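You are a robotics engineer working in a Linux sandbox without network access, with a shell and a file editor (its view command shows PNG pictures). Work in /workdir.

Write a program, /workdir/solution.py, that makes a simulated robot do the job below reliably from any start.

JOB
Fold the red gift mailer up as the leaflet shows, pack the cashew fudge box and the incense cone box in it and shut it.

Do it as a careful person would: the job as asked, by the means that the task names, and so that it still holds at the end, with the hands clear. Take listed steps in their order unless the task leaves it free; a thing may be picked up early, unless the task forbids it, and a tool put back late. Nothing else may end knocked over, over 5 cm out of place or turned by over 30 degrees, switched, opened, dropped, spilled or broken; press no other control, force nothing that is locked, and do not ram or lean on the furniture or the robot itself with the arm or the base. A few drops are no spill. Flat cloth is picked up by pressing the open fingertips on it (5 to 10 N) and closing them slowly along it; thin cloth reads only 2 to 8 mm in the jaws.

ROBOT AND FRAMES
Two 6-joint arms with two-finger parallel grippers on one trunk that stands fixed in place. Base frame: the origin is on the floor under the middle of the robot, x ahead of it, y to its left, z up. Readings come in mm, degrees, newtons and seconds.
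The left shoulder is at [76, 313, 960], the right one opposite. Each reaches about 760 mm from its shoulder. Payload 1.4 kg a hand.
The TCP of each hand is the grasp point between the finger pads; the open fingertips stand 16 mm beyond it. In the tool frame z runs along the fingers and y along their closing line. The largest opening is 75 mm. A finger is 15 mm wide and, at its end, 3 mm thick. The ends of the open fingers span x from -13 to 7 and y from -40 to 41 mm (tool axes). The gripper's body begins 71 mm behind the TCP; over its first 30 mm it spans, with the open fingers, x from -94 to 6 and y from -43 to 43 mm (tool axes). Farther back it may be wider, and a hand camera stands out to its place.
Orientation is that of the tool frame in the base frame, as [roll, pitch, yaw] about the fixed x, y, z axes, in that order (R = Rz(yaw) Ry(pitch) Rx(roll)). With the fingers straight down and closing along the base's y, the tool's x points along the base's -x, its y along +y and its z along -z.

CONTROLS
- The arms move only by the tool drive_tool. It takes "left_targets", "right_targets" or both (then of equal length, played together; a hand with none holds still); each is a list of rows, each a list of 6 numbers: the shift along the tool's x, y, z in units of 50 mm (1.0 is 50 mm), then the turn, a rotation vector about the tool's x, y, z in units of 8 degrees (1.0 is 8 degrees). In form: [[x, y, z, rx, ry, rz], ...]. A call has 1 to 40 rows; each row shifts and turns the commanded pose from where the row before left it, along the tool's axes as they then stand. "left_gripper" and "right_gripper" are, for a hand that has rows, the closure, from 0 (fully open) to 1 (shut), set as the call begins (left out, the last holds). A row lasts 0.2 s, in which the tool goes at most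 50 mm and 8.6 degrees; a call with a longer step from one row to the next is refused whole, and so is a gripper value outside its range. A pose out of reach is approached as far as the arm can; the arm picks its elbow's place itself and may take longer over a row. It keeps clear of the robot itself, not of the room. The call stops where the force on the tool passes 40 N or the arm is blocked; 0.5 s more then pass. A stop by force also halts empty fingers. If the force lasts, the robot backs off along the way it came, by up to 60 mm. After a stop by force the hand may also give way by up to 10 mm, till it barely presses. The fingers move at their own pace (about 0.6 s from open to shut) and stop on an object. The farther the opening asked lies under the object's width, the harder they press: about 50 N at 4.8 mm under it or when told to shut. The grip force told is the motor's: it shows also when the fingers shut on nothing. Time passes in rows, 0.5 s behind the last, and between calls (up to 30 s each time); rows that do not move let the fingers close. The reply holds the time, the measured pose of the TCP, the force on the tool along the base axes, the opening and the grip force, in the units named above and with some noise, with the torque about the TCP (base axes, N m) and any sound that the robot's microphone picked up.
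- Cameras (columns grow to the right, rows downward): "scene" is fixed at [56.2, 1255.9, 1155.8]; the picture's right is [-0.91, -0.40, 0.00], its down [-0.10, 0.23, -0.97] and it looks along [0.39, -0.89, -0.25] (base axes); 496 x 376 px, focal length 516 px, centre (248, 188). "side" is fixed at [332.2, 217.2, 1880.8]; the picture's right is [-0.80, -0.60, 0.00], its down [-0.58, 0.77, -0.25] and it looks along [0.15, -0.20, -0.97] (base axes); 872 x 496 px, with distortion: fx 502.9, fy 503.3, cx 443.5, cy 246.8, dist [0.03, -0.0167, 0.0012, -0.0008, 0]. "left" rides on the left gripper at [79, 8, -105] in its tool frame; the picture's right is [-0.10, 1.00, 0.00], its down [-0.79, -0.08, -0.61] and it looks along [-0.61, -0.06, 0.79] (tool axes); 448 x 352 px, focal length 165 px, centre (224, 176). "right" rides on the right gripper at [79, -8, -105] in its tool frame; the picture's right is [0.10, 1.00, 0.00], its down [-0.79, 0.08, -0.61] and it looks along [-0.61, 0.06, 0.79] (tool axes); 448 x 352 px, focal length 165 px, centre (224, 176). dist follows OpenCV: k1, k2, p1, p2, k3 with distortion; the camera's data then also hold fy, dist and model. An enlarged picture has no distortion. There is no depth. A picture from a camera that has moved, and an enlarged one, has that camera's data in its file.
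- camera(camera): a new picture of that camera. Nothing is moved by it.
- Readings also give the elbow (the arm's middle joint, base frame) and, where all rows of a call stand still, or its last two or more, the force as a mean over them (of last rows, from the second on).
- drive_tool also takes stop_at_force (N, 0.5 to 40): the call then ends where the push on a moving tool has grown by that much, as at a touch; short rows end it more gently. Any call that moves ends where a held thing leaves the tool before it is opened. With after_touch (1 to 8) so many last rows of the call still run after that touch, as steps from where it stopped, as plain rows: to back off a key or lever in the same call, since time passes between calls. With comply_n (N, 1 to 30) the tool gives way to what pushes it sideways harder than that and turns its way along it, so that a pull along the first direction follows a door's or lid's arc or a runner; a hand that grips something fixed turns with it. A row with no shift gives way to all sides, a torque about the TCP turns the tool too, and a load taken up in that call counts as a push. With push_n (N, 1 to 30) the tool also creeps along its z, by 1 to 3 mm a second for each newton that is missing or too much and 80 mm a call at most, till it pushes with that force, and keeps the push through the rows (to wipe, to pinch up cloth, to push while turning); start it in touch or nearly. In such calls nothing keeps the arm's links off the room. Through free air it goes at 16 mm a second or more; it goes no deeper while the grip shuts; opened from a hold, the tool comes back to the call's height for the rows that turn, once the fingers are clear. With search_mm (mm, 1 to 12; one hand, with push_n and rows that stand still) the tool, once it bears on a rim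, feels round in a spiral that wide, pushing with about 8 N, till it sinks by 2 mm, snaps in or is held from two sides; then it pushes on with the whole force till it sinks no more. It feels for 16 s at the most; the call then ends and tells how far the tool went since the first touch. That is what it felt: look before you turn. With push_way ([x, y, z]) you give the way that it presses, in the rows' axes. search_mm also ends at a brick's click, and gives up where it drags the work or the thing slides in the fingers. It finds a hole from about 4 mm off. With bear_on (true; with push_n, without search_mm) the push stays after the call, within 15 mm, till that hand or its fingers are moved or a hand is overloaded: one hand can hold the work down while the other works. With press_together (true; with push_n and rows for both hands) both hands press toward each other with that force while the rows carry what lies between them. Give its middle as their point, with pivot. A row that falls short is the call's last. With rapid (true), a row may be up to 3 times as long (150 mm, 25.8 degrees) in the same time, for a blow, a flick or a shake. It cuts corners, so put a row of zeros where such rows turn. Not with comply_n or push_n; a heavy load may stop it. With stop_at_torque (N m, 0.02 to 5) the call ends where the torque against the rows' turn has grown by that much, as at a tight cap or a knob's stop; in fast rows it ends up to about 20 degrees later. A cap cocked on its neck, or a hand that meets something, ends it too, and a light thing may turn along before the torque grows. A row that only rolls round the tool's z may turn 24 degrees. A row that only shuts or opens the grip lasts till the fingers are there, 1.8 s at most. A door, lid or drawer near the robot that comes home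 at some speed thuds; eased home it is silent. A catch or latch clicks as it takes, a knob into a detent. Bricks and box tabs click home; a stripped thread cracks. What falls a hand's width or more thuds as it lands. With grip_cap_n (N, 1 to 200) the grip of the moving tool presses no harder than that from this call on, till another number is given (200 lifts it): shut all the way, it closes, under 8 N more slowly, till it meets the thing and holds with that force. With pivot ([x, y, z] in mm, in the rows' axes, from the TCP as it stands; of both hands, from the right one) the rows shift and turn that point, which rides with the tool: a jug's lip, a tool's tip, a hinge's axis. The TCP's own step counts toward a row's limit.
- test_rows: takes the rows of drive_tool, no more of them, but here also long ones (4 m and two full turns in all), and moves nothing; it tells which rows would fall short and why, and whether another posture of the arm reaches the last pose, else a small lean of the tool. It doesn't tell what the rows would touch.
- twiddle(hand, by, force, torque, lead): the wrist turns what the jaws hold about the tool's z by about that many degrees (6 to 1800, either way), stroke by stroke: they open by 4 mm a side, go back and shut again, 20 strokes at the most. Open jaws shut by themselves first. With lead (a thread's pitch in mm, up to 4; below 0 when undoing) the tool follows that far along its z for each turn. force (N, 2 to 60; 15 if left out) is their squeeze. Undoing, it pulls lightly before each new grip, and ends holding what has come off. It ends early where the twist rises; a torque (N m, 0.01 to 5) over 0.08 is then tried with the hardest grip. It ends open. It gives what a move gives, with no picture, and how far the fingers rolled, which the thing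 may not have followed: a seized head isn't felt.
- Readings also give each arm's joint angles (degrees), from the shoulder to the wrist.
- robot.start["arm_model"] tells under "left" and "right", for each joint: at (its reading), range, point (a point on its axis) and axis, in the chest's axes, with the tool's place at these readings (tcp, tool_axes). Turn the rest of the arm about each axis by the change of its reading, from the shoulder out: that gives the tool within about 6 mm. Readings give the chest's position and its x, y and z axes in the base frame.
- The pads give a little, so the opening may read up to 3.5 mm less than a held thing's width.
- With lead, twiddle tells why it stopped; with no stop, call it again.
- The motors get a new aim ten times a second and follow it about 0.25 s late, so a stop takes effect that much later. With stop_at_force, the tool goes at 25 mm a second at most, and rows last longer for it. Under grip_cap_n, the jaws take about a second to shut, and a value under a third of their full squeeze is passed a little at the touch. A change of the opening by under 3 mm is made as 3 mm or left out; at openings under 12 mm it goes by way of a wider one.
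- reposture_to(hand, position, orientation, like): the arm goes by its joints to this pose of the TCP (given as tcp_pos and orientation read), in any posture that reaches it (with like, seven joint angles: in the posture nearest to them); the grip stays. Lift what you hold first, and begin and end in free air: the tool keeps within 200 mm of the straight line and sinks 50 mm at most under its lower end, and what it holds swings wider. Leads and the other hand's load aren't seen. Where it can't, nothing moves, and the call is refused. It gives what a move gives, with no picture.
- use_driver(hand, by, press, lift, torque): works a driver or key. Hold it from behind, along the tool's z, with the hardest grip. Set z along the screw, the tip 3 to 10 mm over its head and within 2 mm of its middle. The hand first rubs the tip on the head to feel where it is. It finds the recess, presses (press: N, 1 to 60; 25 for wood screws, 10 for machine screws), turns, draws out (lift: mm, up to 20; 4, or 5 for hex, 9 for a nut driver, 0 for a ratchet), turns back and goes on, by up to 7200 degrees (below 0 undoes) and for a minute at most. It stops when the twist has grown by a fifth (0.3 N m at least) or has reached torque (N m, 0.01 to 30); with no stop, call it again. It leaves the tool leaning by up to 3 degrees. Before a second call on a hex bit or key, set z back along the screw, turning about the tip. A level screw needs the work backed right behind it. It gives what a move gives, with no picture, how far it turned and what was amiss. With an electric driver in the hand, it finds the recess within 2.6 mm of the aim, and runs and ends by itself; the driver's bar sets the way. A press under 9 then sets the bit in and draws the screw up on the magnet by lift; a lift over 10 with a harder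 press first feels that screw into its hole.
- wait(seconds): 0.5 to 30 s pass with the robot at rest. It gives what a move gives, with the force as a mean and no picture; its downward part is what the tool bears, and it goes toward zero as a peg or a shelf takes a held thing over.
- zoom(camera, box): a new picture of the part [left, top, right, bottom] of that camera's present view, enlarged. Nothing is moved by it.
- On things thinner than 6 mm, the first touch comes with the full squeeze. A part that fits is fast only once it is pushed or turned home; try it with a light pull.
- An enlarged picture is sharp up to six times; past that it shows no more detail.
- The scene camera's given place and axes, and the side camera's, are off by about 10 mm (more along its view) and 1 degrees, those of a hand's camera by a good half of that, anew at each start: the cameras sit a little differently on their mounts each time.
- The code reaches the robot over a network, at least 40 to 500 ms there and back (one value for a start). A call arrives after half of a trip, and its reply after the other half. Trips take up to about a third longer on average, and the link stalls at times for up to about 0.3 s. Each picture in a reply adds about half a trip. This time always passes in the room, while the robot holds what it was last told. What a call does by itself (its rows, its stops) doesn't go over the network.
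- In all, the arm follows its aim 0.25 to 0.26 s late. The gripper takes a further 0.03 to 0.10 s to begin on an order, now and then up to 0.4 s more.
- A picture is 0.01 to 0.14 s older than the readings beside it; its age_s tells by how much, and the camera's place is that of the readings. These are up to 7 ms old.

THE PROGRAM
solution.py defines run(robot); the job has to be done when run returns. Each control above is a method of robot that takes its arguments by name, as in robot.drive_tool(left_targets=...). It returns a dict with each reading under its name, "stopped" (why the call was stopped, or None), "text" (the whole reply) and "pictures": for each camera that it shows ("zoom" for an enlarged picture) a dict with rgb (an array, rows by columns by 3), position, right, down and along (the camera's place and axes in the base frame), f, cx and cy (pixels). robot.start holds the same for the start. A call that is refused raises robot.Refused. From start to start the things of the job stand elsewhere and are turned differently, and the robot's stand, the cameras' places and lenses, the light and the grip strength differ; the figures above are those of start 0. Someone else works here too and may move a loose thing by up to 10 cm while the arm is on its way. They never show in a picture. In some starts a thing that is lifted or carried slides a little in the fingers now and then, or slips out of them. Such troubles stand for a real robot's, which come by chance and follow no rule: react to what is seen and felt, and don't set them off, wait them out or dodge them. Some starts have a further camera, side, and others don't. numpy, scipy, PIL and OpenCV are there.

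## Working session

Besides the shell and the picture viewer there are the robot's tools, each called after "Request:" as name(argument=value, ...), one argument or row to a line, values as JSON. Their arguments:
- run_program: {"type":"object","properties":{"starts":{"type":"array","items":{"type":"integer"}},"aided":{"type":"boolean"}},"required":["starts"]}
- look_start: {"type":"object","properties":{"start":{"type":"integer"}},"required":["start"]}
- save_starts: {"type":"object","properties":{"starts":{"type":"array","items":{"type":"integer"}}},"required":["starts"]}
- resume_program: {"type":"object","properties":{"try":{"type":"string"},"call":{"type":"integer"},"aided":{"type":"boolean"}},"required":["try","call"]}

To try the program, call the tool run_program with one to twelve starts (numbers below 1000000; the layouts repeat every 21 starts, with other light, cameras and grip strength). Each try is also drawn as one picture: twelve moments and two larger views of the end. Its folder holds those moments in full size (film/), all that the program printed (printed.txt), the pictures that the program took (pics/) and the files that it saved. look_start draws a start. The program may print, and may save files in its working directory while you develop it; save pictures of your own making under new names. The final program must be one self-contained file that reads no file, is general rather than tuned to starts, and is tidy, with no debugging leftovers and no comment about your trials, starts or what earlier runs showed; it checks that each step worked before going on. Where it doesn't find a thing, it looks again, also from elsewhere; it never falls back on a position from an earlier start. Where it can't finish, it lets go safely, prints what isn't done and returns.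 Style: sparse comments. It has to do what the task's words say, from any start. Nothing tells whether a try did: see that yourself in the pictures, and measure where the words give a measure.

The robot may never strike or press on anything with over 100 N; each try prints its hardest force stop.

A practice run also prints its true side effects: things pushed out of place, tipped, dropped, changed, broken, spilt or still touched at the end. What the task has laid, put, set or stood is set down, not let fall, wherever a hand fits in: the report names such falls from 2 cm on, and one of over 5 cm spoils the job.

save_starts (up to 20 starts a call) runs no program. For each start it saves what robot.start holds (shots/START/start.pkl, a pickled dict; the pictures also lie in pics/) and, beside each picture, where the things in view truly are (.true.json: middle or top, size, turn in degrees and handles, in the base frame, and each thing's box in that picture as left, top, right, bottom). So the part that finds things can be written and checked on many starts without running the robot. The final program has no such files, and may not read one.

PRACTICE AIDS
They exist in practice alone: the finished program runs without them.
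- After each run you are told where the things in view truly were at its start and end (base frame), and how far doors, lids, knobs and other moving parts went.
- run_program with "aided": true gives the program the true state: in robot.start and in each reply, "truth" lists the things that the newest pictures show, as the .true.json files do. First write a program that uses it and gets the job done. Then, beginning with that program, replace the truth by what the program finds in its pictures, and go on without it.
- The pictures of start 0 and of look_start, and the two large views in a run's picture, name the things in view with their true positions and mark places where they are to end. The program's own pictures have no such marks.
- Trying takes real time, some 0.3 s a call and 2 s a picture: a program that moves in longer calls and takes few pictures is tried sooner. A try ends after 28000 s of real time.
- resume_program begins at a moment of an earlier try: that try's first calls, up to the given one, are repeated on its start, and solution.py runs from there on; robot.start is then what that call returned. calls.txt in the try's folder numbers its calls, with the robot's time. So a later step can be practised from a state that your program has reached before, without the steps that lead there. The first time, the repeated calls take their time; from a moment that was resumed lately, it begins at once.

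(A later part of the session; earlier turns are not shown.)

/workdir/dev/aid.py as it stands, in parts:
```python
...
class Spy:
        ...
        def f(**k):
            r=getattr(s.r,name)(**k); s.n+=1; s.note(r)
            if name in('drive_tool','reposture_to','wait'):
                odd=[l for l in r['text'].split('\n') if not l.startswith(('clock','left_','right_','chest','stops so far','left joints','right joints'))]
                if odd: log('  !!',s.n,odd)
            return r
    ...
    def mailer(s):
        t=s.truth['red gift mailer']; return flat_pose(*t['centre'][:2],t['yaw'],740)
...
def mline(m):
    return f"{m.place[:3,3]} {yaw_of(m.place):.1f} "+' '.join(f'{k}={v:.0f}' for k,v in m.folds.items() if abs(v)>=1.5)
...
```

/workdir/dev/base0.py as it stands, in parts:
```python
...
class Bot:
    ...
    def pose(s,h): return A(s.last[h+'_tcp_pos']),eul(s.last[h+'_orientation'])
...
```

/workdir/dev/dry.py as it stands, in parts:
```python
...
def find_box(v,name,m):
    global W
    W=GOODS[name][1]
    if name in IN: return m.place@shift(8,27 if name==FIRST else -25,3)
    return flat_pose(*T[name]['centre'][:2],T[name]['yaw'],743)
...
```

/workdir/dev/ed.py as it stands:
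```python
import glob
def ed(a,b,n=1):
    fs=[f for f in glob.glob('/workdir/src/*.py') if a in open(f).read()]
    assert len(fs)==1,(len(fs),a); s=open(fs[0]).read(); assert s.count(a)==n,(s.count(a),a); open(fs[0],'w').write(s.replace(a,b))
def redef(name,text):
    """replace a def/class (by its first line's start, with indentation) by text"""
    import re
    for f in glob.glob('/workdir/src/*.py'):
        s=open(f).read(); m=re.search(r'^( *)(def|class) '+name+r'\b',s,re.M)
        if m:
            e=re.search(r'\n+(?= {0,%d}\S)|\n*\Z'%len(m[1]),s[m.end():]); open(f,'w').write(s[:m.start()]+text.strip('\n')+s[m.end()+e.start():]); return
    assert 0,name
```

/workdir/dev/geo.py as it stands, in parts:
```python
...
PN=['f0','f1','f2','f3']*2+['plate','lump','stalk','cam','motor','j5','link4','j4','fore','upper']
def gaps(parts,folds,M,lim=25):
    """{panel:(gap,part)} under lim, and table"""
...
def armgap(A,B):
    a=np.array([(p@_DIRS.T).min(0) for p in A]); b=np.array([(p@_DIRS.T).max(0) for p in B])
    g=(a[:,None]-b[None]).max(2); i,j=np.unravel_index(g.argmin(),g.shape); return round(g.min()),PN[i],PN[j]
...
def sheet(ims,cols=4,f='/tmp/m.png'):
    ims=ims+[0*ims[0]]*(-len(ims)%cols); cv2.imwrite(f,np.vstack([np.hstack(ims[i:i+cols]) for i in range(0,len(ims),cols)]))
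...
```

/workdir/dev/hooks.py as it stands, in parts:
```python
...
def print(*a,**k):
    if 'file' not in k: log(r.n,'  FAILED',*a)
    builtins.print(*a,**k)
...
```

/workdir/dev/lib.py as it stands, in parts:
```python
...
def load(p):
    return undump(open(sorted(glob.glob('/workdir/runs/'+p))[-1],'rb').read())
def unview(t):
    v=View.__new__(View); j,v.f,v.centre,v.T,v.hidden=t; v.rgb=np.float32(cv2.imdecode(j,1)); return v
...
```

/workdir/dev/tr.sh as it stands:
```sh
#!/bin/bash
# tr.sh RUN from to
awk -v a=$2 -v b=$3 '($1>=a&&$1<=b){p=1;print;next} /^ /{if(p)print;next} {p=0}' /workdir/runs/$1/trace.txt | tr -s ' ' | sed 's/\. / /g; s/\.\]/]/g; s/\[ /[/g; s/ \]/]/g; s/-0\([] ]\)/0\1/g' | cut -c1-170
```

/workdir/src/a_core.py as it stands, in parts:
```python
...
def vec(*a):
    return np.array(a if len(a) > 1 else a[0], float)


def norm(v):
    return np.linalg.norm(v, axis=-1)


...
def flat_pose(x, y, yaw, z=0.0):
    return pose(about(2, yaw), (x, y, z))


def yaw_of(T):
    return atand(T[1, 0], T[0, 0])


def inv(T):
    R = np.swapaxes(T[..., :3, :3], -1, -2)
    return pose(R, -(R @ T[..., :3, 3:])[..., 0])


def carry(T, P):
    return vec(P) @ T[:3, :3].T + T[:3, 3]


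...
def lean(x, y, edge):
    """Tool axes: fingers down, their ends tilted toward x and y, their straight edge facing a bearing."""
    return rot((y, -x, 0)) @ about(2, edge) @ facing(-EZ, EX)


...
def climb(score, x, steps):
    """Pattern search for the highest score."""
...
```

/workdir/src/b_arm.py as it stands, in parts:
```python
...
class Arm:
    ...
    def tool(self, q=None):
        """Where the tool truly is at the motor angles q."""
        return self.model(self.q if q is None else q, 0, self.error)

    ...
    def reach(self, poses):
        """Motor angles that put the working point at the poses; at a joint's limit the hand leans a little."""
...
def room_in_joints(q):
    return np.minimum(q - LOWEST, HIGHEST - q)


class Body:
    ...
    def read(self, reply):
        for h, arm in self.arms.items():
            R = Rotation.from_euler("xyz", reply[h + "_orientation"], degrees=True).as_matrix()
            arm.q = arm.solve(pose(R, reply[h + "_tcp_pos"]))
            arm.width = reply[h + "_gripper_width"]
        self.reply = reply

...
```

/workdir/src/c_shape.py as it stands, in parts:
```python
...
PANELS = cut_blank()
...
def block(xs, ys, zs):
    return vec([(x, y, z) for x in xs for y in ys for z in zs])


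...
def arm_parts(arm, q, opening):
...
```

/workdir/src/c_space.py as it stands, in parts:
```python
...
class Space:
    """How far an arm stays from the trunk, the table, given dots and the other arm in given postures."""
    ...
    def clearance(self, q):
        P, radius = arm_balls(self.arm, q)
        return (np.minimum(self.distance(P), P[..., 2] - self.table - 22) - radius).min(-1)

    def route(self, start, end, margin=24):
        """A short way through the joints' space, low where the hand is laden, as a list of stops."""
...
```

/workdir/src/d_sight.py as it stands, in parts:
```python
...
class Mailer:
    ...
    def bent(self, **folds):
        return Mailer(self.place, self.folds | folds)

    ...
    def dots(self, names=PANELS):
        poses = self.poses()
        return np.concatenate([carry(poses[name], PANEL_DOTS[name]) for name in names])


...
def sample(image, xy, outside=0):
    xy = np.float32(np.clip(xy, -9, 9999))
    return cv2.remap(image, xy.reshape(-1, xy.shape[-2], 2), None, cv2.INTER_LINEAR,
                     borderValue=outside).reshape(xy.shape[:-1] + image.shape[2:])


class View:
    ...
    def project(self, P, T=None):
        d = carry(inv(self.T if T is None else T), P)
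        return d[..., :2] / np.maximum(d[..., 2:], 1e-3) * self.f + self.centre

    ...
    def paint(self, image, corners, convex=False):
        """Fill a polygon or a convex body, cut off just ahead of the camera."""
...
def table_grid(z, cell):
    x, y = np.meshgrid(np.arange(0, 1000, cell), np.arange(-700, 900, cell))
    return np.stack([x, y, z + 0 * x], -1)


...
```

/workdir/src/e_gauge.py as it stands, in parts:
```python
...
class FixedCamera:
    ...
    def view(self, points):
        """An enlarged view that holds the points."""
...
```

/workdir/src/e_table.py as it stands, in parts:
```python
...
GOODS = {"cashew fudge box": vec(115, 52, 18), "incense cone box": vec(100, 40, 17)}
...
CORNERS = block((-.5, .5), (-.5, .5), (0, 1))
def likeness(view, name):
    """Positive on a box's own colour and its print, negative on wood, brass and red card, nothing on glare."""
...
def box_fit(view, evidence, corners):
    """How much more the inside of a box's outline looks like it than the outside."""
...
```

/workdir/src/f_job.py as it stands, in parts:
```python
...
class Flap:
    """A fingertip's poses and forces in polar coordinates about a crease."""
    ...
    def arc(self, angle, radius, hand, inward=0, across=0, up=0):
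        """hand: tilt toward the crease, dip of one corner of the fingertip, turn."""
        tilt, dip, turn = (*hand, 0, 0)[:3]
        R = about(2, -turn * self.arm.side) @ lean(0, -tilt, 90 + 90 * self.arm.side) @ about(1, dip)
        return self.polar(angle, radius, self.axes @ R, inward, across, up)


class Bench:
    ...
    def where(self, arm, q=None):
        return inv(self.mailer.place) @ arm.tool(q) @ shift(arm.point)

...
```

```bash
cd /workdir && for s in 106 111 113 114 115 118 121; do echo $s; grep -E "^[0-9]+ 16 " runs/082_start$s/trace.txt | tr -s ' ' | sed 's/\. / /g; s/\.\]/]/g; s/\[ /[/g; s/ \]/]/g' | grep -A3 -m1 "travel l" | cut -d' ' -f1,3,5-10,14-16; done; echo; dev/tr.sh 082_start117 272 290; grep -A8 "== 10" runs/082_start117/log.txt | cut -c1-330; echo;  dev/tr.sh 082_start115 272 286
```

```text
106
479 travel [-125 82 154] [-126 84 154] [0 0 0]
480 fold_wing [-125 81 114] [-126 80 110] [0 1 0]
481 fold_wing [-130 62 115] [-132 68 112] [0 -0 0]
482 fold_wing [-129 52 115] [-127 55 117] [1 -2 -0]
111
490 travel [-125 82 154] [-126 81 155] [-0 -0 1]
491 fold_wing [-125 81 114] [-125 80 113] [-0 -0 1]
492 fold_wing [-130 62 115] [-131 67 114] [-0 -0 2]
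493 fold_wing [-129 53 115] [-124 53 119] [-1 -2 2]
113
463 travel [-125 82 154] [-125 80 158] [-0 0 1]
464 fold_wing [-125 81 114] [-126 79 116] [0 0 1]
465 fold_wing [-130 62 115] [-130 68 115] [-1 -1 1]
466 fold_wing [-129 52 115] [-127 53 117] [0 -3 1]
114
501 travel [-125 82 154] [-125 79 154] [-1 0 2]
502 fold_wing [-125 81 114] [-125 81 115] [-1 -0 2]
503 fold_wing [-130 62 115] [-132 65 113] [-0 -1 2]
504 fold_wing [-129 52 115] [-127 51 115] [0 -2 2]
115
442 travel [-125 83 154] [-134 83 161] [2 1 0]
443 fold_wing [-125 82 114] [-133 113 150] [4 -3 -11]
444 fold_wing [-130 63 115] [-133 101 151] [7 -7 -15]
445 fold_wing [-129 53 115] [-122 19 146] [5 -3 -10]
118
481 travel [-125 82 154] [-134 85 160] [2 0 1]
482 fold_wing [-125 82 114] [-134 104 153] [5 -2 -14]
483 fold_wing [-130 63 115] [-133 100 152] [7 -7 -16]
484 fold_wing [-129 53 115] [-114 13 133] [-1 1 -1]
121
483 travel [-125 85 154] [-127 83 153] [0 0 1]
484 fold_wing [-125 83 114] [-128 81 114] [0 -0 1]
485 fold_wing [-130 64 115] [-131 68 115] [0 -0 0]
486 fold_wing [-129 54 115] [-125 54 115] [0 -2 1]

272 10 unclamp r [46 -66 40] [45 -64 41] [0 0 0] [0 0 0] 40.5 0.0
273 10 let_go r [72 -66 89] [71 -69 86] [0 0 0] [1 0 2] 40.5 0.1
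274 10 park r [553 -75 291] [551 -76 293] [0 0 0] [0 1 -1] 75.1 0.0
275 10 travel l [-68 -62 88] [-68 -65 89] [0 0 0] [0 0 -1] 40.1 0.0
280 10 pinch l [-55 -62 40] [-56 -66 41] [0 0 0] [0 0 -1] 40.1 0.0
281 10 clamp l [-55 -62 40] [-54 -64 41] [0 0 0] [0 0 0] 2.7 51.9
282 10 travel r [258 -13 51] [259 -15 52] [0 0 0] [0 0 1] 59.8 0.0
287 10 crease_side l [-59 -56 51] [-63 -56 53] [0 0 0] [1 0 0] 2.7 52.4
289 10 back_off r [248 -9 11] [248 -8 12] [0 0 0] [-1 0 -1] 59.8 0.1
290 10 back_off r [248 -9 11] [245 -8 17] [0 0 0] [-2 1 -4] 73.8 0.1
== 10 fold the right wall up call 270 1411s clock 562.1
279  look 385,243,-94 d3 q85
286  look 380,245,-93 d6 q82
  !! 288 ['stopped in row 11 (right hand): the force on the tool passed its limit at 45 N (the readings are from after the stop); the commanded pose is now the measured one']
288   FAILED fold the right wall up: an arm stopped in row 11 (right hand): the force on the tool passed its limit at 45 N (the readings are from after the stop); the commanded pose is now the measured one
288   BACKOFF
304  look 388,247,-93 d9 q87 F=87 B=86 outerR=0
310  look 389,249,-93 d2 q85
317  look 383,248,-93 d7 q82

272 10 let_go r [72 -69 89] [72 -70 88] [0 0 0] [1 0 2] 39.5 0.0
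273 10 park r [557 -102 279] [557 -102 280] [0 0 0] [0 0 -1] 74.5 0.0
274 10 travel l [-68 -62 88] [-66 -64 86] [0 0 0] [0 0 2] 39.9 0.0
278 10 pinch l [-55 -62 40] [-55 -65 38] [0 0 0] [0 0 2] 39.9 0.0
279 10 clamp l [-55 -62 40] [-55 -64 37] [0 0 0] [0 0 3] 2.4 52.6
280 10 travel r [258 -13 51] [261 -14 51] [0 0 0] [-1 0 0] 59.5 0.0
284 10 crease_side l [-58 -57 51] [-60 -56 49] [0 0 0] [0 0 4] 2.4 53.4
285 10 crease_side r [215 -13 9] [214 -12 14] [0 0 0] [-1 0 -1] 59.5 0.2
286 10 crease_side l [-53 -57 40] [-51 -62 36] [1.5 0 -15] [1 0 -12] 2.4 53.1
```

```bash
cd /workdir && cat > /tmp/a.py <<'E'
exec(open('/workdir/dev/lib.py').read())
for s,c in ((117,286),(115,283)):
    d=f'082_start{s}'; J=load(d+'/ck_10_*'); f=load(d+f'/fit_{c:04d}.bin'); m=f['true']; arm=J.right
    flap=Flap(arm,{},'outerR',-13); arm.opening, arm.point = 60, vec(-5, 30 * arm.side, 16)
    print(s,m.place[:3,3],yaw_of(m.place),J.table.edge,arm.error[:12])
    for r_,up in ((155,50),(150,8),(130,8),(112,8)):
        q=arm.reach([m.place@flap.arc(0,r_,(50,-20),up=up)[0]])[0]; Q=arm_parts(arm,q,60)
        print(q,armgap(Q[:-1],[block((-75,156),(-400,400),(830,895))])[:2],min((round(p[:,2].min()-740),k) for k,p in zip(PN,Q) if k not in('f0','f1')),arm.tool(q)[:3,3])
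    for n in GOODS: print(load(d+f'/box_00*_{n[0]}.bin')['true'])
E
python3 /tmp/a.py; tail -30 runs/082_start117/printed.txt | cut -c1-300
```

```text
117 [383.5 242.8 731.7] -93.0 252.5 [ 6.  -1.1  4.5  0.1 -0.9 -0.5 -0.2  1.5  1.5 -1.3 -0.5 -1. ]
[ 33.4  26.5 138.9 -36.   67.4  57. ] (37, 'cam') (57, 'f2') [347.3  -4.8 814.7]
[ 34.2  37.3 137.6 -45.8  68.   57.6] (43, 'cam') (15, 'f2') [347.6   0.2 772.7]
[ 37.1  38.4 134.7 -44.7  70.2  59.6] (44, 'cam') (15, 'f2') [348.6  20.2 772.7]
[ 39.5  39.4 131.8 -43.4  72.   61.3] (45, 'cam') (15, 'f2') [349.5  38.2 772.7]
{'name': 'cashew fudge box', 'centre': [441.0, -264.0, 753.0], 'size': [115.0, 52.0, 18.0], 'yaw': 52.0, 'tilt': 0, 'foot_top_z': [744.0, 762.0]}
{'name': 'incense cone box', 'centre': [365.0, -209.0, 752.0], 'size': [100.0, 40.0, 17.0], 'yaw': 57.0, 'tilt': 0, 'foot_top_z': [744.0, 761.0]}
115 [376.2 243.2 742.1] -92.0 240 [ 7.3 -4.  -3.9  0.5  0.2 -0.5 -0.2 -0.7 -0.6  6.9 -0.3  4. ]
[ 33.9  22.8 140.6 -38.9  67.6  50.8] (35, 'cam') (67, 'f2') [344.3  -5.  825.1]
[ 34.6  33.4 140.3 -49.2  68.1  51.3] (39, 'cam') (25, 'f2') [344.5  -0.  783.1]
[ 37.5  34.7 137.4 -48.4  70.3  53.3] (40, 'cam') (25, 'f2') [345.2  20.  783.1]
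[ 39.9  35.9 134.5 -47.4  72.1  55. ] (41, 'cam') (25, 'f2') [345.8  38.  783.1]
{'name': 'cashew fudge box', 'centre': [454.0, -196.0, 753.0], 'size': [115.0, 52.0, 18.0], 'yaw': 78.0, 'tilt': 0, 'foot_top_z': [744.0, 762.0]}
{'name': 'incense cone box', 'centre': [362.0, -180.0, 752.0], 'size': [100.0, 40.0, 17.0], 'yaw': 83.0, 'tilt': 0, 'foot_top_z': [744.0, 761.0]}
fold the right wall up: an arm stopped in row 11 (right hand): the force on the tool passed its limit at 45 N (the readings are from after the stop); the commanded pose is now the measured one
fold the right wall up: an arm stopped in row 11 (right hand): the force on the tool passed its limit at 43 N (the readings are from after the stop); the commanded pose is now the measured one
fold the right wall up: an arm stopped in row 11 (right hand): the force on the tool passed its limit at 42 N (the readings are from after the stop); the commanded pose is now the measured one
```

View /workdir/runs/082_start117/film.png

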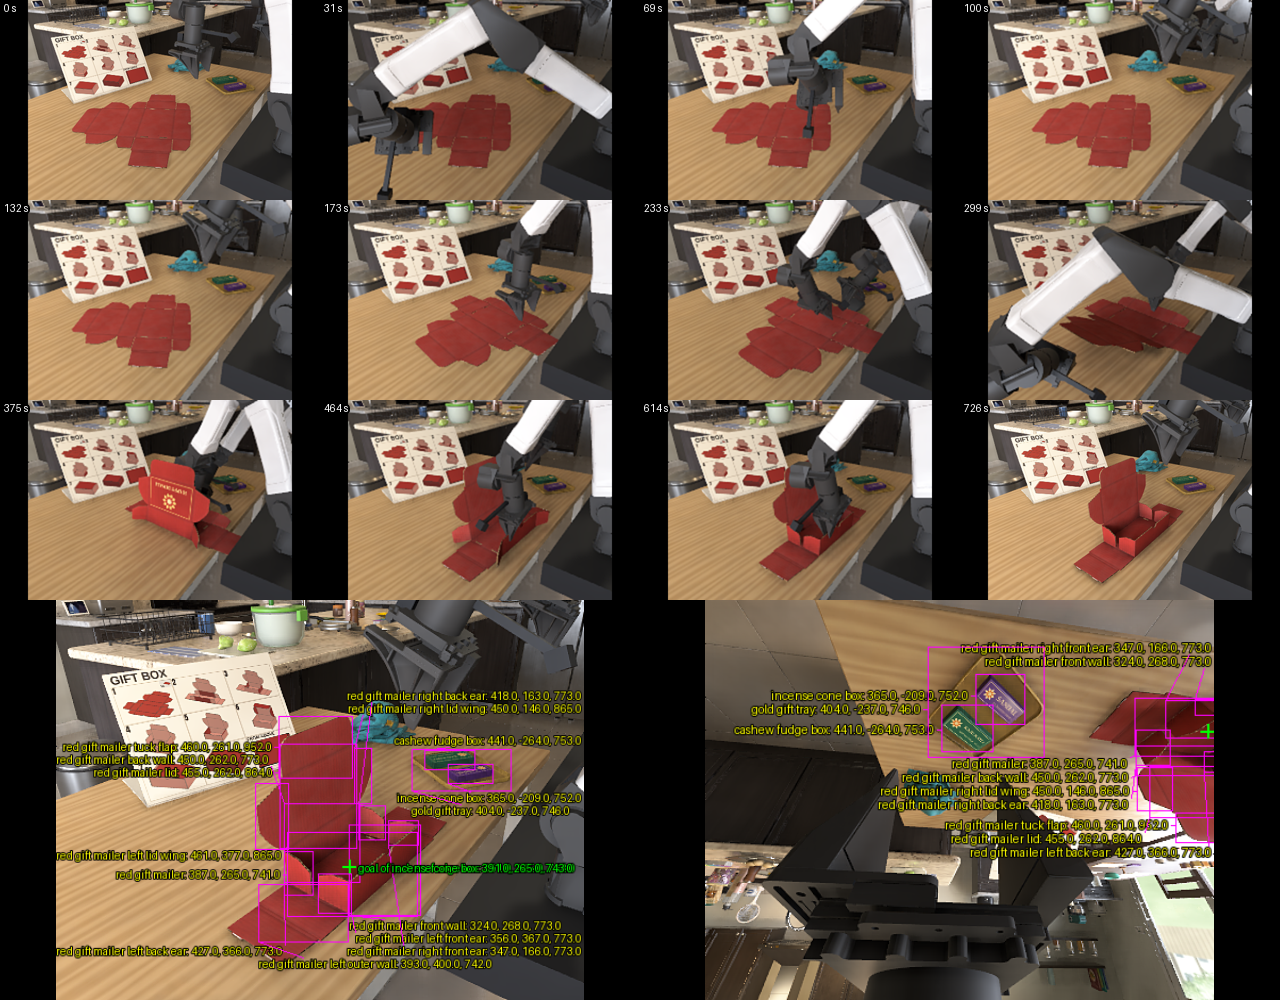

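```bash
cd /workdir && dev/tr.sh 082_start116 135 152; grep -A4 "== 5" runs/082_start116/log.txt | cut -c1-200; for s in 106 111 113 114 115 117 118 119 121 124 125; do echo -n "$s: "; grep -E "^[0-9]+ 5 " runs/082_start$s/trace.txt | tr -s ' ' | sed 's/\. / /g; s/\.\]/]/g; s/\[ /[/g; s/ \]/]/g' | grep " l " | cut -d' ' -f8-10,14-16 | tr '\n' '|'; echo; done; SHOW=5 STOP=6 FROM=5 EYE='(0.1,1,.15)' python3 dev/dry.py 11 -v; grep -n "def sheet" -A6 dev/geo.py
```

```text
136 5 travel r [-25 -146 72] [-24 -148 72] [0 0 0] [0 0 0] 0.0 38.8
138 5 travel l [-62 12 75] [40 -3 157] [0 0 0] [2 -1 -27] 0.0 38.6
144 5 back_off l [14 -1 104] [45 -9 150] [0 0 0] [5 0 -14] 0.0 0.0
145 5 back_off l [14 -1 104] [45 -9 150] [0 0 0] [5 0 -14] 13.9 0.0
146 5 back_off l [0 -3 130] [31 -8 178] [0 0 0] [4 0 -14] 13.9 0.0
147 5 back_off l [-14 -6 177] [11 -10 224] [0 0 0] [4 0 -14] 13.9 0.0
148 5 park l [-165 109 291] [-154 110 313] [0 0 0] [6 1 -22] 75.0 0.1
150 5 back_off r [-18 -146 73] [-18 -146 73] [0 0 0] [0 0 0] 0.0 38.9
151 5 back_off r [-18 -146 73] [-18 -146 73] [0 0 0] [0 0 0] 13.9 0.0
152 5 back_off r [-19 -167 94] [-17 -166 95] [0 0 0] [0 -1 1] 13.9 0.1
== 5 stand the front wall up call 135 768s clock 372.5
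142  look 428,175,-5 d6 q77
  !! 143 ['stopped in row 4 (left hand): the force on the tool passed its limit at 42 N (the readings are from after the stop); the commanded pose is now the measured one']
143   FAILED stand the front wall up: an arm stopped in row 4 (left hand): the force on the tool passed its limit at 42 N (the readings are from after the stop); the commanded pose is now the measured
143   BACKOFF
106: [-63 14 74] [-0 -0 1]|[-71 16 1] [-0 -2 -18]|[-143 5 130] [-0 -1 -0]|
111: [-64 10 75] [0 0 -0]|[-75 10 2] [0 -1 -20]|[-145 3 131] [-0 -0 -1]|
113: [-65 11 75] [0 0 -0]|[-73 12 2] [0 -2 -20]|[-145 2 130] [-0 0 0]|
114: [-66 12 74] [0 0 1]|[-72 12 3] [0 -2 -20]|[-146 3 130] [-0 0 0]|
115: [-63 10 73] [0 0 0]|[-71 10 2] [0 -1 -20]|[-143 2 129] [-0 0 1]|
117: [-65 10 76] [0 0 -1]|[-72 10 5] [0 -1 -22]|[-147 2 132] [-0 0 -1]|
118: [-65 11 73] [-0 0 1]|[-72 11 2] [0 -2 -20]|[-144 1 129] [-0 0 1]|
119: [-63 11 75] [0 0 0]|[-70 12 4] [0 -2 -21]|[-145 3 130] [-0 0 1]|
121: [-64 11 74] [-0 0 1]|[-74 12 -0] [-0 -2 -18]|[-146 3 130] [-0 0 0]|
124: [-62 10 75] [0 0 -1]|[-70 11 5] [0 -2 -21]|[-144 3 130] [-0 0 -0]|
125: [-64 12 74] [0 0 1]|[-71 12 5] [0 -2 -21]|[-143 4 130] [-0 -0 0]|
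11 5 stand the front wall up [433. 188.] 48s 21c 1l
11 total 48s
52:def sheet(ims,cols=4,f='/tmp/m.png'):
53-    ims=ims+[0*ims[0]]*(-len(ims)%cols); cv2.imwrite(f,np.vstack([np.hstack(ims[i:i+cols]) for i in range(0,len(ims),cols)]))
54-from scipy.spatial import cKDTree
55-def leans(toward,tilt,edge):
56-    G=np.array(np.meshgrid(toward,tilt,edge,indexing='ij')).reshape(3,-1).T
57-    return G,np.array([lean(*g) for g in G])
58-def rate(arm,T,opening,dots,others=(),skip=0,table=740):
```

```bash
cd /workdir && cat > /tmp/a.py <<'E'
exec(open('/workdir/dev/lib.py').read())
for d in sorted(glob.glob('/workdir/runs/08[12]*')):
    out=[]
    for c in 'ci':
        last=None
        for f in sorted(glob.glob(d+f'/box_*_{c}.bin')):
            t=load(f[14:])['true']
            if t and (last is None or norm(vec(t['centre'])-last)>6): last=vec(t['centre']); out.append(f"{c}{int(f[-10:-6])}:{last[0]:.0f},{last[1]:.0f}")
    last=None
    for f in sorted(glob.glob(d+'/fit_*'))[:4]:
        t=load(f[14:]).get('tilt')
        if t: out.append(f"M{int(f[-8:-4])}:{t['centre'][0]:.0f},{t['centre'][1]:.0f}")
    print(d[14:],*out)
E
python3 /tmp/a.py; ls shots | tr '\n' ' '
```

```text
081_start3 c54:421,-309 i54:510,-334 M48:487,167 M50:487,167 M59:487,167 M67:441,166
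081_start4 c53:380,-206 c423:386,108 i53:376,-113 M47:405,277 M49:405,277 M58:405,277 M66:452,214
081_start5 c52:452,-223 c463:422,114 i52:483,-135 i488:376,138 M46:469,141 M48:469,141 M57:469,141 M64:510,107
081_start7 c53:391,-28 c449:370,164 i53:376,-120 i478:373,214 M47:498,224 M49:498,224 M58:498,224 M66:445,167
082_start106 c52:582,-180 c416:449,197 i52:602,-90 i464:415,142 M46:571,233 M48:571,233 M57:571,233 M65:547,287
082_start111 c53:464,-158 c418:434,194 i53:400,-227 i474:371,175 M47:387,230 M49:387,230 M58:387,230 M66:418,157
082_start113 c53:326,-264 c409:427,188 i53:419,-266 i448:364,146 M47:449,131 M49:449,131 M58:449,131 M65:431,145
082_start114 c54:334,-117 c446:429,190 i54:427,-128 i486:361,140 M48:415,355 M50:415,355 M59:415,355 M66:388,303
082_start115 c51:454,-196 c391:427,194 i51:362,-180 i429:369,153 M46:501,197 M48:501,197 M55:501,197 M61:466,181
082_start116 c53:333,-386 i53:423,-362 M47:390,39 M49:390,39 M58:390,39 M66:424,179
082_start117 c52:441,-264 i52:365,-209 M46:490,243 M48:490,243 M57:490,243 M65:443,183
082_start118 c55:458,-154 c427:445,199 i55:376,-112 i466:379,148 M49:362,336 M51:362,336 M60:362,336 M67:404,285
082_start119 c52:389,-85 c405:422,191 i52:300,-59 M46:395,202 M48:395,202 M57:395,202 M64:427,190
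082_start121 c53:342,-142 c424:433,188 i53:421,-190 i468:371,146 M47:459,224 M49:459,224 M58:459,224 M66:426,152
082_start124 c52:426,-187 c444:405,198 c483:303,224 i52:404,-97 M46:457,232 M48:457,232 M57:457,232 M65:430,162
082_start125 c54:513,-137 c403:409,187 c434:415,225 c449:409,234 c455:423,227 c459:443,226 c468:456,229 c477:467,232 i54:491,-228 M48:474,186 M50:474,186 M59:474,186 M66:416,185
0 1 10 1001 1002 1003 1004 1005 1006 11 12 13 14 15 16 17 18 19 2 21 22 23 24 25 26 27 28 29 3 30 4 5 500000 500001 500002 6 7 8 9 999999 
```

```bash
cd /workdir
cat > dev/t_box.py <<'E'
# t_box.py GLOB... [show]
exec(open('/workdir/dev/lib.py').read())
import sys
ims=[]
for g in sys.argv[1:]:
  for f in sorted(glob.glob('/workdir/runs/'+g)):
    d=load(f[14:]); v=unview(d['views'][0]); t=d['true']; m=d.get('mailer')
    if m is None or not t: continue
    off=load(f[14:].split('/')[0]+'/ck_1_*').off if 'last' not in dir() or last!=f[:-14] else off; last=f[:-14]
    Tt=flat_pose(*(t['centre'][:2]+vec(off)),t['yaw'],m.place[2,3]+t['centre'][2]-749); out=find_box(v,d['name'],m)
    U=inv(m.place)@Tt; ev=likeness(v,d['name']); C=CORNERS*GOODS[d['name']]
    D=None if out is None else inv(Tt)@out
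    print(f[23:-4],'in' if norm(U[:2,3])<120 else '','true %.2f'%box_fit(v,ev,carry(Tt,C)),None if out is None else 'err %.0f,%.0f,%.0f s%.2f'%(*D[:2,3],(yaw_of(D)+90)%180-90,box_fit(v,ev,carry(out,C))))
    if 'show' in sys.argv:
        im=np.uint8(np.clip(v.rgb[...,::-1]*1.8,0,255)).copy(); e=np.uint8(np.dstack([128+127*ev]*3))
        for T,c in ((Tt,(0,255,0)),(out,(0,255,255))):
            if T is not None: cv2.polylines(e,[np.int32(cv2.convexHull(np.float32(v.project(carry(T,C)))))],True,c,1)
        ims+=[cv2.resize(im,(336,264)),cv2.resize(e,(336,264))]
if ims: sheet(ims,4)
E
python3 dev/t_box.py 082_start111/box_0418* 082_start124/box_04[45][46]* 082_start124/box_0467* 082_start125/box_04[03][34]* 082_start115/box_0391* 082_start115/box_0429* show
```

```text
111/box_0418_c in true 0.30 err 37,-4,-11 s0.40
124/box_0444_c in true 0.26 err -37,0,0 s0.42
124/box_0456_c in true 0.11 None
124/box_0467_c in true 0.19 err 49,198,-38 s0.42
125/box_0403_c in true 0.18 err 54,-3,-6 s0.42
125/box_0434_c in true 0.06 err -659,206,-42 s0.43
115/box_0391_c in true 0.31 err -10,0,-5 s0.36
115/box_0429_i in true 0.27 err 1,-4,-1 s0.51
```

View /tmp/m.png

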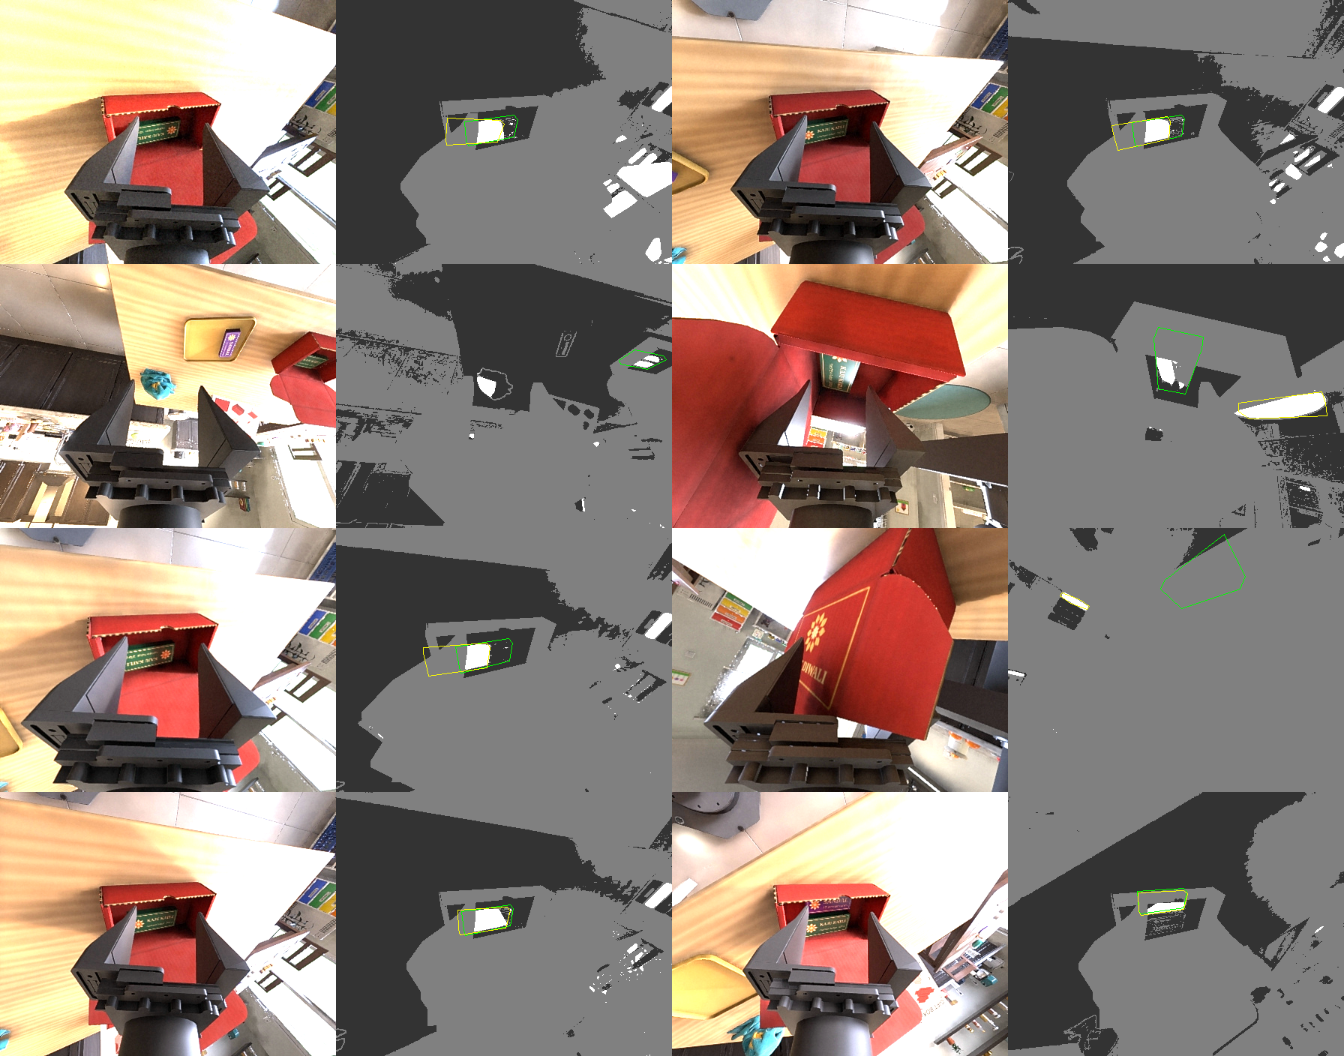

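```bash
cd /workdir && cp -r src old/src_082 && python3 dev/t_box.py '082*/box_*' > /tmp/before.txt; cat > /tmp/e.py <<'E'
exec(open('/workdir/dev/ed.py').read())
redef('likeness','''
def likeness(view, name, reddened):
    """Positive on a box's own colour and its print, negative on wood, brass and red card, nothing on glare."""
    r, g, b = np.moveaxis(view.rgb / (view.rgb.sum(-1, keepdims=True) + 30), -1, 0)
    green = (g > np.where(reddened, 0.62 * r, r + 0.02)) & (g > 1.08 * b + 0.02)
    purple = (b > g + 0.08) & (r > g + 0.02)
    own, other = (green, purple) if "fudge" in name else (purple, green)
    own = cv2.morphologyEx(np.uint8(own & (view.hidden == 0)), cv2.MORPH_CLOSE, np.ones((3, 3), np.uint8))
    for outline in cv2.findContours(own, cv2.RETR_EXTERNAL, cv2.CHAIN_APPROX_SIMPLE)[0]:
        cv2.fillConvexPoly(own, cv2.convexHull(outline), 1)
    return np.float32(np.where(own, 1, -0.6 * (other | (r > b + 0.1) | (b > r + 0.1))) * (view.hidden == 0))
''')
redef('find_box','''
def find_box(view, name, mailer, inside=False):
    """The place of a box's underside, in the mailer or outside it, or None."""
    table, poses, reddened = mailer.place[2, 3], mailer.poses(), 0 * view.hidden
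    if inside:
        view.paint(reddened, carry(mailer.place, block((-95, 95), (-60, 60), (3, 38))), convex=True)
    for panel, (_, _, _, outline) in PANELS.items():
        corners = carry(poses[panel], outline)
        if corners[:, 2].max() > table + 30:
            view.paint(view.hidden, np.maximum(corners, (-np.inf, -np.inf, table + 23)))
    evidence, size = likeness(view, name, reddened), GOODS[name]
    grid = table_grid(table + 18, 4)[20:320, 40:190]
    plan = np.maximum(sample(evidence, view.project(grid)), -0.3)
    allowed = (np.abs(carry(inv(mailer.place), grid)[..., :2]) < (75, 50)).all(-1) == inside
    yaws, rough = np.arange(0, 180, 12), []
    for yaw in yaws:
        shape = np.zeros((41, 41), np.float32)
        for margin, weight in ((30, -0.25), (0, 1)):
            cv2.fillPoly(shape, [np.int32(8 * cv2.boxPoints(((20, 20), (size[:2] + margin) / 4, float(yaw))))], weight, shift=3)
        rough.append(cv2.filter2D(plan, -1, shape))
    best, fits = np.max(rough, 0), []
    while allowed.any() and len(fits) < 3:
        k = np.unravel_index(np.where(allowed, best, -np.inf).argmax(), best.shape)
        fits.append(climb(lambda x: box_fit(view, evidence, carry(flat_pose(*x, table + 3), CORNERS * size)),
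                          vec(*grid[k][:2], yaws[np.argmax(rough, 0)[k]]), (6, 3, 1.5, 0.7)))
        allowed &= norm(grid - grid[k]) > 150
    x, score = max(fits, key=lambda fit: fit[1])
    return flat_pose(*x, table + 3) if score > (0.22 if inside else 0.33) else None
''')
E
python3 /tmp/e.py; sed -i "s/out=find_box(v,d\['name'\],m)/out=find_box(v,d['name'],m,(norm((inv(m.place)@Tt)[:2,3])<100)!=('neg' in sys.argv))/" dev/t_box.py; python3 dev/t_box.py '082*/box_*' > /tmp/after.txt; paste /tmp/before.txt <(cut -d' ' -f3- /tmp/after.txt) | sed 's/box_0//; s/true //g; s/err //g' | awk '{printf "%s | ", $0; if(NR%2==0) print ""}' | cut -c1-170
```

```text
106/052_c  0.36 7,8,3 s0.68	 | 106/052_i  0.53 3,3,1 s0.65	 | 
106/392_c  0.44 3,-5,2 s0.69	 | 106/394_c  0.61 4,-0,0 s0.78	 | 
106/416_c in 0.42 -4,-4,-4 s0.51	 | 106/418_i  0.31 9,6,14 s0.50	 | 
106/437_i  0.46 12,-1,0 s0.63	 | 106/439_i  0.42 13,3,4 s0.55	 | 
106/464_i in 0.06 -3,-7,-0 s0.50	 | 111/053_c  0.54 2,-4,3 s0.67	 | 
111/053_i  0.47 -2,-5,2 s0.54	 | 111/394_c  0.66 -1,-1,0 s0.66	 | 
111/396_c  0.64 0,0,1 s0.80	 | 111/418_c in 0.30 37,-4,-11 s0.40	 | 
111/430_c in 0.22 None	 | 111/432_c in 0.37 10,-4,-1 s0.42	 | 
111/434_i  0.46 -2,-1,3 s0.51	 | 111/452_i  0.50 -3,-2,1 s0.77	 | 
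111/474_i in 0.50 -15,12,-0 s0.41	 | 113/053_c  0.61 1,2,-1 s0.76	 | 
113/053_i  0.56 1,2,-2 s0.63	 | 113/384_c  0.15 5,8,1 s0.76	 | 
113/386_c  0.01 4,8,1 s0.66	 | 113/409_c in 0.41 5,1,-1 s0.50	 | 
113/411_i  0.20 2,10,2 s0.63	 | 113/429_i  0.11 3,7,1 s0.82	 | 
113/448_i in 0.23 -3,-4,2 s0.49	 | 114/054_c  0.55 -3,3,0 s0.66	 | 
114/054_i  0.47 -4,3,0 s0.54	 | 114/422_c  0.51 1,3,1 s0.61	 | 
114/424_c  0.69 -1,-1,1 s0.76	 | 114/446_c in 0.31 24,3,4 s0.44	 | 
114/448_i  0.41 -0,5,-2 s0.55	 | 114/466_i  0.42 -1,2,1 s0.69	 | 
114/486_i in 0.06 -4,8,0 s0.48	 | 115/051_c  0.24 -1,9,-2 s0.69	 | 
115/051_i  0.15 2,9,-1 s0.59	 | 115/370_c  0.22 -4,9,-2 s0.68	 | 
115/372_c  0.16 -1,9,0 s0.57	 | 115/391_c in 0.31 -10,0,-5 s0.36	 | 
115/393_i  0.18 0,9,-3 s0.61	 | 115/409_i  0.16 1,8,-0 s0.73	 | 
115/429_i in 0.27 1,-4,-1 s0.51	 | 116/053_c  0.17 8,6,3 s0.66	 | 
116/053_i  0.18 5,5,-1 s0.44	 | 117/052_c  0.45 5,-3,2 s0.74	 | 
117/052_i  0.42 -4,-2,2 s0.41	 | 118/055_c  0.34 2,7,-0 s0.75	 | 
118/055_i  0.16 2,10,0 s0.63	 | 118/404_c  0.72 2,-1,-2 s0.74	 | 
118/406_c  0.02 -15,8,-2 s0.48	 | 118/427_c in 0.04 -7,10,1 s0.48	 | 
118/429_i  0.38 3,3,-1 s0.53	 | 118/447_i  0.12 -4,7,-1 s0.72	 | 
118/466_i in 0.50 -1,1,-1 s0.54	 | 119/052_c  0.34 4,4,1 s0.72	 | 
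119/052_i  0.27 2,5,1 s0.66	 | 119/384_c  0.36 6,-4,-1 s0.72	 | 
119/386_c  0.10 -3,9,0 s0.78	 | 119/405_c in 0.42 -4,-0,-4 s0.50	 | 
119/407_i  0.22 5,-5,0 s0.63	 | 119/426_i  0.17 -1,8,-1 s0.75	 | 
121/053_c  0.61 -1,1,1 s0.65	 | 121/053_i  0.43 -4,4,2 s0.62	 | 
121/400_c  0.44 -3,4,-1 s0.61	 | 121/402_c  0.38 0,-4,0 s0.74	 | 
121/424_c in 0.38 4,1,-11 s0.51	 | 121/426_i  0.48 -2,3,-3 s0.56	 | 
121/444_i  0.64 7,-1,-1 s0.55	 | 121/468_i in 0.26 0,4,0 s0.48	 | 
124/052_c  0.57 -4,0,-1 s0.67	 | 124/052_i  0.47 -15,1,1 s0.43	 | 
124/419_c  0.62 245,-241,-4 s0.39	 | 124/421_c  0.36 -4,2,-1 s0.82	 | 
124/444_c in 0.26 -37,0,0 s0.42	 | 124/456_c in 0.11 None	 | 
124/458_c in 0.00 -578,-333,-68 s0.38	 | 124/460_c in 0.14 None	 | 
124/463_c in 0.34 3,-0,-2 s0.40	 | 124/465_c in 0.22 -32,5,-4 s0.48	 | 
124/467_c in 0.19 49,198,-38 s0.42	 | 124/483_c in 0.00 None	 | 
124/486_c in 0.12 38,-4,-3 s0.34	 | 124/488_c in 0.36 -9,0,-2 s0.40	 | 
124/490_i  0.35 4,4,1 s0.44	 | 124/507_i  0.36 4,4,0 s0.44	 | 
124/524_i  0.37 3,1,2 s0.44	 | 125/054_c  0.42 -7,-5,2 s0.72	 | 
125/054_i  0.35 -10,-4,3 s0.64	 | 125/380_c  0.58 -3,1,2 s0.64	 | 
125/382_c  0.72 -0,1,0 s0.81	 | 125/403_c in 0.18 54,-3,-6 s0.42	 | 
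125/415_c in 0.10 None	 | 125/418_c in 0.40 6,1,-2 s0.55	 | 
125/420_c in 0.18 50,-6,-3 s0.47	 | 125/422_c in 0.06 None	 | 
125/425_c in 0.12 None	 | 125/428_c in 0.49 0,1,-2 s0.56	 | 
125/430_c in 0.16 51,-5,-5 s0.42	 | 125/432_c in 0.17 20,6,41 s0.35	 | 
125/434_c in 0.06 -659,206,-42 s0.43	 | 125/449_c in 0.20 -38,-32,51 s0.35	 | 
125/451_c in 0.20 46,-5,-9 s0.40	 | 125/453_c in 0.07 None	 | 
125/455_c in 0.16 5,12,38 s0.38	 | 125/457_c in 0.36 4,3,50 s0.30	 | 
125/459_c in 0.01 None	 | 125/461_c in 0.01 None	 | 
125/464_c in 0.07 -3,-14,2 s0.61	 | 125/466_c in 0.40 2,2,1 s0.52	 | 
125/468_c in 0.02 None	 | 125/470_c in 0.01 None	 | 
125/473_c in 0.13 -2,-11,3 s0.65	 | 125/475_c in 0.35 3,3,-4 s0.49	 | 
125/477_c in 0.04 None	 | 125/479_c in -0.02 None	 | 
125/482_c in 0.27 -1,-8,3 s0.61	 | 125/484_c in 0.45 -0,3,-0 s0.50	 | Traceback (most recent call last):
  File "/workdir/dev/t_box.py", line 11, in <module>
    U=inv(m.place)@Tt; ev=likeness(v,d['name']); C=CORNERS*GOODS[d['name']]
                          ~~~~~~~~^^^^^^^^^^^^^
TypeError: likeness() missing 1 required positional argument: 'reddened'
```

```bash
cd /workdir && sed -i "s/ev=likeness(v,d\['name'\])/ev=likeness(v,d['name'],0)/" dev/t_box.py; (python3 dev/t_box.py '082*/box_*' neg > /tmp/neg.txt &  python3 dev/t_box.py '082*/box_*' > /tmp/after.txt; wait); sed 's/box_0//; s/true [-0-9.]* //g; s/err //g' /tmp/after.txt | awk '/ in /||/None/||/s0.[234]/{printf "%s | ", $0}'; echo; echo NEG; grep -v None /tmp/neg.txt | sed 's/box_0//; s/true [-0-9.]* //g; s/err //g' | tr '\n' '|'
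```

```text
106/416_c in -3,-4,-1 s0.46 | 106/464_i in -4,-8,0 s0.50 | 111/418_c in 2,2,-2 s0.35 | 111/430_c in 2,1,-2 s0.22 | 111/432_c in -1,-2,-1 s0.39 | 111/474_i in -15,20,-1 s0.39 | 113/409_c in 2,-0,-0 s0.46 | 113/448_i in -3,-4,2 s0.49 | 114/446_c in 0,5,-3 s0.30 | 114/486_i in -5,9,-1 s0.48 | 115/391_c in 0,-1,-4 s0.32 | 115/429_i in 1,-4,-1 s0.51 | 116/053_i  5,5,-1 s0.44 | 117/052_i  -4,-2,2 s0.41 | 118/406_c  -15,8,-2 s0.48 | 118/427_c in -1,6,-3 s0.35 | 118/466_i in -4,2,0 s0.51 | 119/405_c in 1,-0,-2 s0.42 | 121/424_c in 1,0,-2 s0.40 | 121/468_i in 0,4,0 s0.48 | 124/052_i  -15,1,1 s0.43 | 124/444_c in -0,-0,-4 s0.27 | 124/456_c in -8,-0,-1 s0.20 | 124/458_c in None | 124/460_c in -4,3,-4 s0.20 | 124/463_c in 0,1,-0 s0.34 | 124/465_c in -0,4,-2 s0.31 | 124/467_c in -6,-1,-1 s0.19 | 124/483_c in None | 124/486_c in 5,1,-2 s0.03 | 124/488_c in 1,2,-4 s0.34 | 124/490_i  4,4,1 s0.44 | 124/507_i  4,4,0 s0.44 | 124/524_i  3,1,2 s0.44 | 125/403_c in 3,1,-4 s0.20 | 125/415_c in 5,3,-4 s0.08 | 125/418_c in 1,-0,-1 s0.37 | 125/420_c in 1,-2,-4 s0.26 | 125/422_c in 10,2,1 s0.11 | 125/425_c in 4,3,-4 s0.11 | 125/428_c in 1,-1,-0 s0.41 | 125/430_c in 2,-3,-3 s0.22 | 125/432_c in 11,2,-0 s0.33 | 125/434_c in None | 125/449_c in -3,5,-10 s0.06 | 125/451_c in 2,-2,-2 s0.21 | 125/453_c in 44,-51,89 s0.24 | 125/455_c in 3,7,0 s0.19 | 125/457_c in -1,-1,-0 s0.31 | 125/459_c in None | 125/461_c in 3,-4,-22 s0.05 | 125/464_c in None | 125/466_c in -4,-26,-15 s0.19 | 125/468_c in None | 125/470_c in -17,-103,-22 s0.00 | 125/473_c in -11,-119,-1 s0.03 | 125/475_c in -35,-20,-4 s0.03 | 125/477_c in None | 125/479_c in -24,-120,-15 s0.01 | 125/482_c in -28,-111,-22 s-0.15 | 125/484_c in -39,-17,-3 s-0.01 | 
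NEG
106/416_c in -18,-37,83 s0.34|111/430_c in 0,32,66 s0.41|119/384_c  230,101,17 s0.01|119/405_c in 24,-36,83 s0.36|121/424_c in 9,33,81 s0.33|124/444_c in -12,-32,83 s0.43|124/456_c in -538,-356,68 s0.34|124/460_c in 8,-30,73 s0.39|124/463_c in -28,-31,-89 s0.38|124/467_c in 49,198,-38 s0.42|125/403_c in 26,32,83 s0.50|125/418_c in 32,-0,-3 s0.41|125/420_c in 23,28,82 s0.52|125/428_c in 36,-0,-1 s0.41|125/430_c in 25,28,82 s0.47|125/449_c in -7,48,-89 s0.35|125/451_c in 20,30,82 s0.42|125/455_c in -0,17,47 s0.37|125/464_c in -2,-14,3 s0.61|125/466_c in 6,2,1 s0.49|125/473_c in -2,-11,3 s0.65|125/475_c in 3,3,-6 s0.50|125/482_c in -2,-9,2 s0.61|125/484_c in -0,3,-0 s0.50|
```

```bash
cd /workdir && cat > /tmp/a.py <<'E'
exec(open('/workdir/dev/lib.py').read())
for s,c in ((116,135),(119,0),(117,0)):
    d=f'082_start{s}'; J=load(d+'/ck_5_*'); arm=J.left; m=J.mailer
    print(s,mline(m)); arm.opening=0; J.right.opening=0
    qr=J.right.reach([m.place@Flap(J.right,{},'F',-25).arc(40,110,(45,))[0]])[0]
    q=arm.reach([m.place@pose(lean(11,5,180),(-62,12,75))])[0]
    sp=Space(arm,J.table.z,m.dots(),J.right,[qr]); rt=vec([arm.goal,*sp.route(arm.goal,q)]); print(rt)
    for a,b in zip(rt,rt[1:]):
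        for x in np.linspace(a,b,5)[1:]:
            g=gaps(arm_parts(arm,x,0),m.folds,m.place,60); k=min(g,key=g.get); print('  ',J.where(arm,x)[:3,3].round(),round(sp.clearance(x)),k,g[k],end='')
        print()
J=load('082_start116/ck_5_*'); arm=J.left; m=J.mailer.bent(B=99,lid=2)
for l in ((11,5),(11,9),(18,5),(18,8),(24,5),(24,8),(28,5)):
    o=[]
    for z in (75,4):
        q=arm.reach([m.place@pose(lean(*l,180),(-62,12,z))])[0]; P=arm_parts(arm,q,0); g=gaps(P[2:4]+P[6:],m.folds,m.place,60); g.pop('base',0); g.pop('table',0); k=min(g,key=g.get)
        o+=[k,g[k][0],'beam',armgap(P[:-1],[block((-75,156),(-400,400),(830,895))])[0],room_in_joints(q).min().round()]
    for F in (60,100,141):
        g=gaps(P,m.folds|{'F':F},m.place,60); o+=[min(g.get(k,(60,))[0] for k in('F','earFL'))]
    qr=J.right.reach([m.place@Flap(J.right,{},'F',-25).arc(141,50,(50,-4))[0]])[0]
    print(l,*o,armgap(P,arm_parts(J.right,qr,0)))
E
python3 /tmp/a.py
```

```text
116 [433.6 175.8 734.4] -5.4 F=17 B=98 lid=-2 earBL=-42 earBR=-44
[[-26.8  34.6 106.5  50.2  37.7 -30.1]
 [  4.2   6.6  83.8  46.4  67.  -20.7]
 [ 15.6  -1.   82.8  18.4  58.5 -38.4]
 [ 21.   22.1 113.5  37.4  97.5  12.1]]Traceback (most recent call last):
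  File "/tmp/a.py", line 10, in <module>
    g=gaps(arm_parts(arm,x,0),m.folds,m.place,60); k=min(g,key=g.get); print('  ',J.where(arm,x)[:3,3].round(),round(sp.clearance(x)),k,g[k],end='')
                                                     ~~~^^^^^^^^^^^^^
ValueError: min() iterable argument is empty
```

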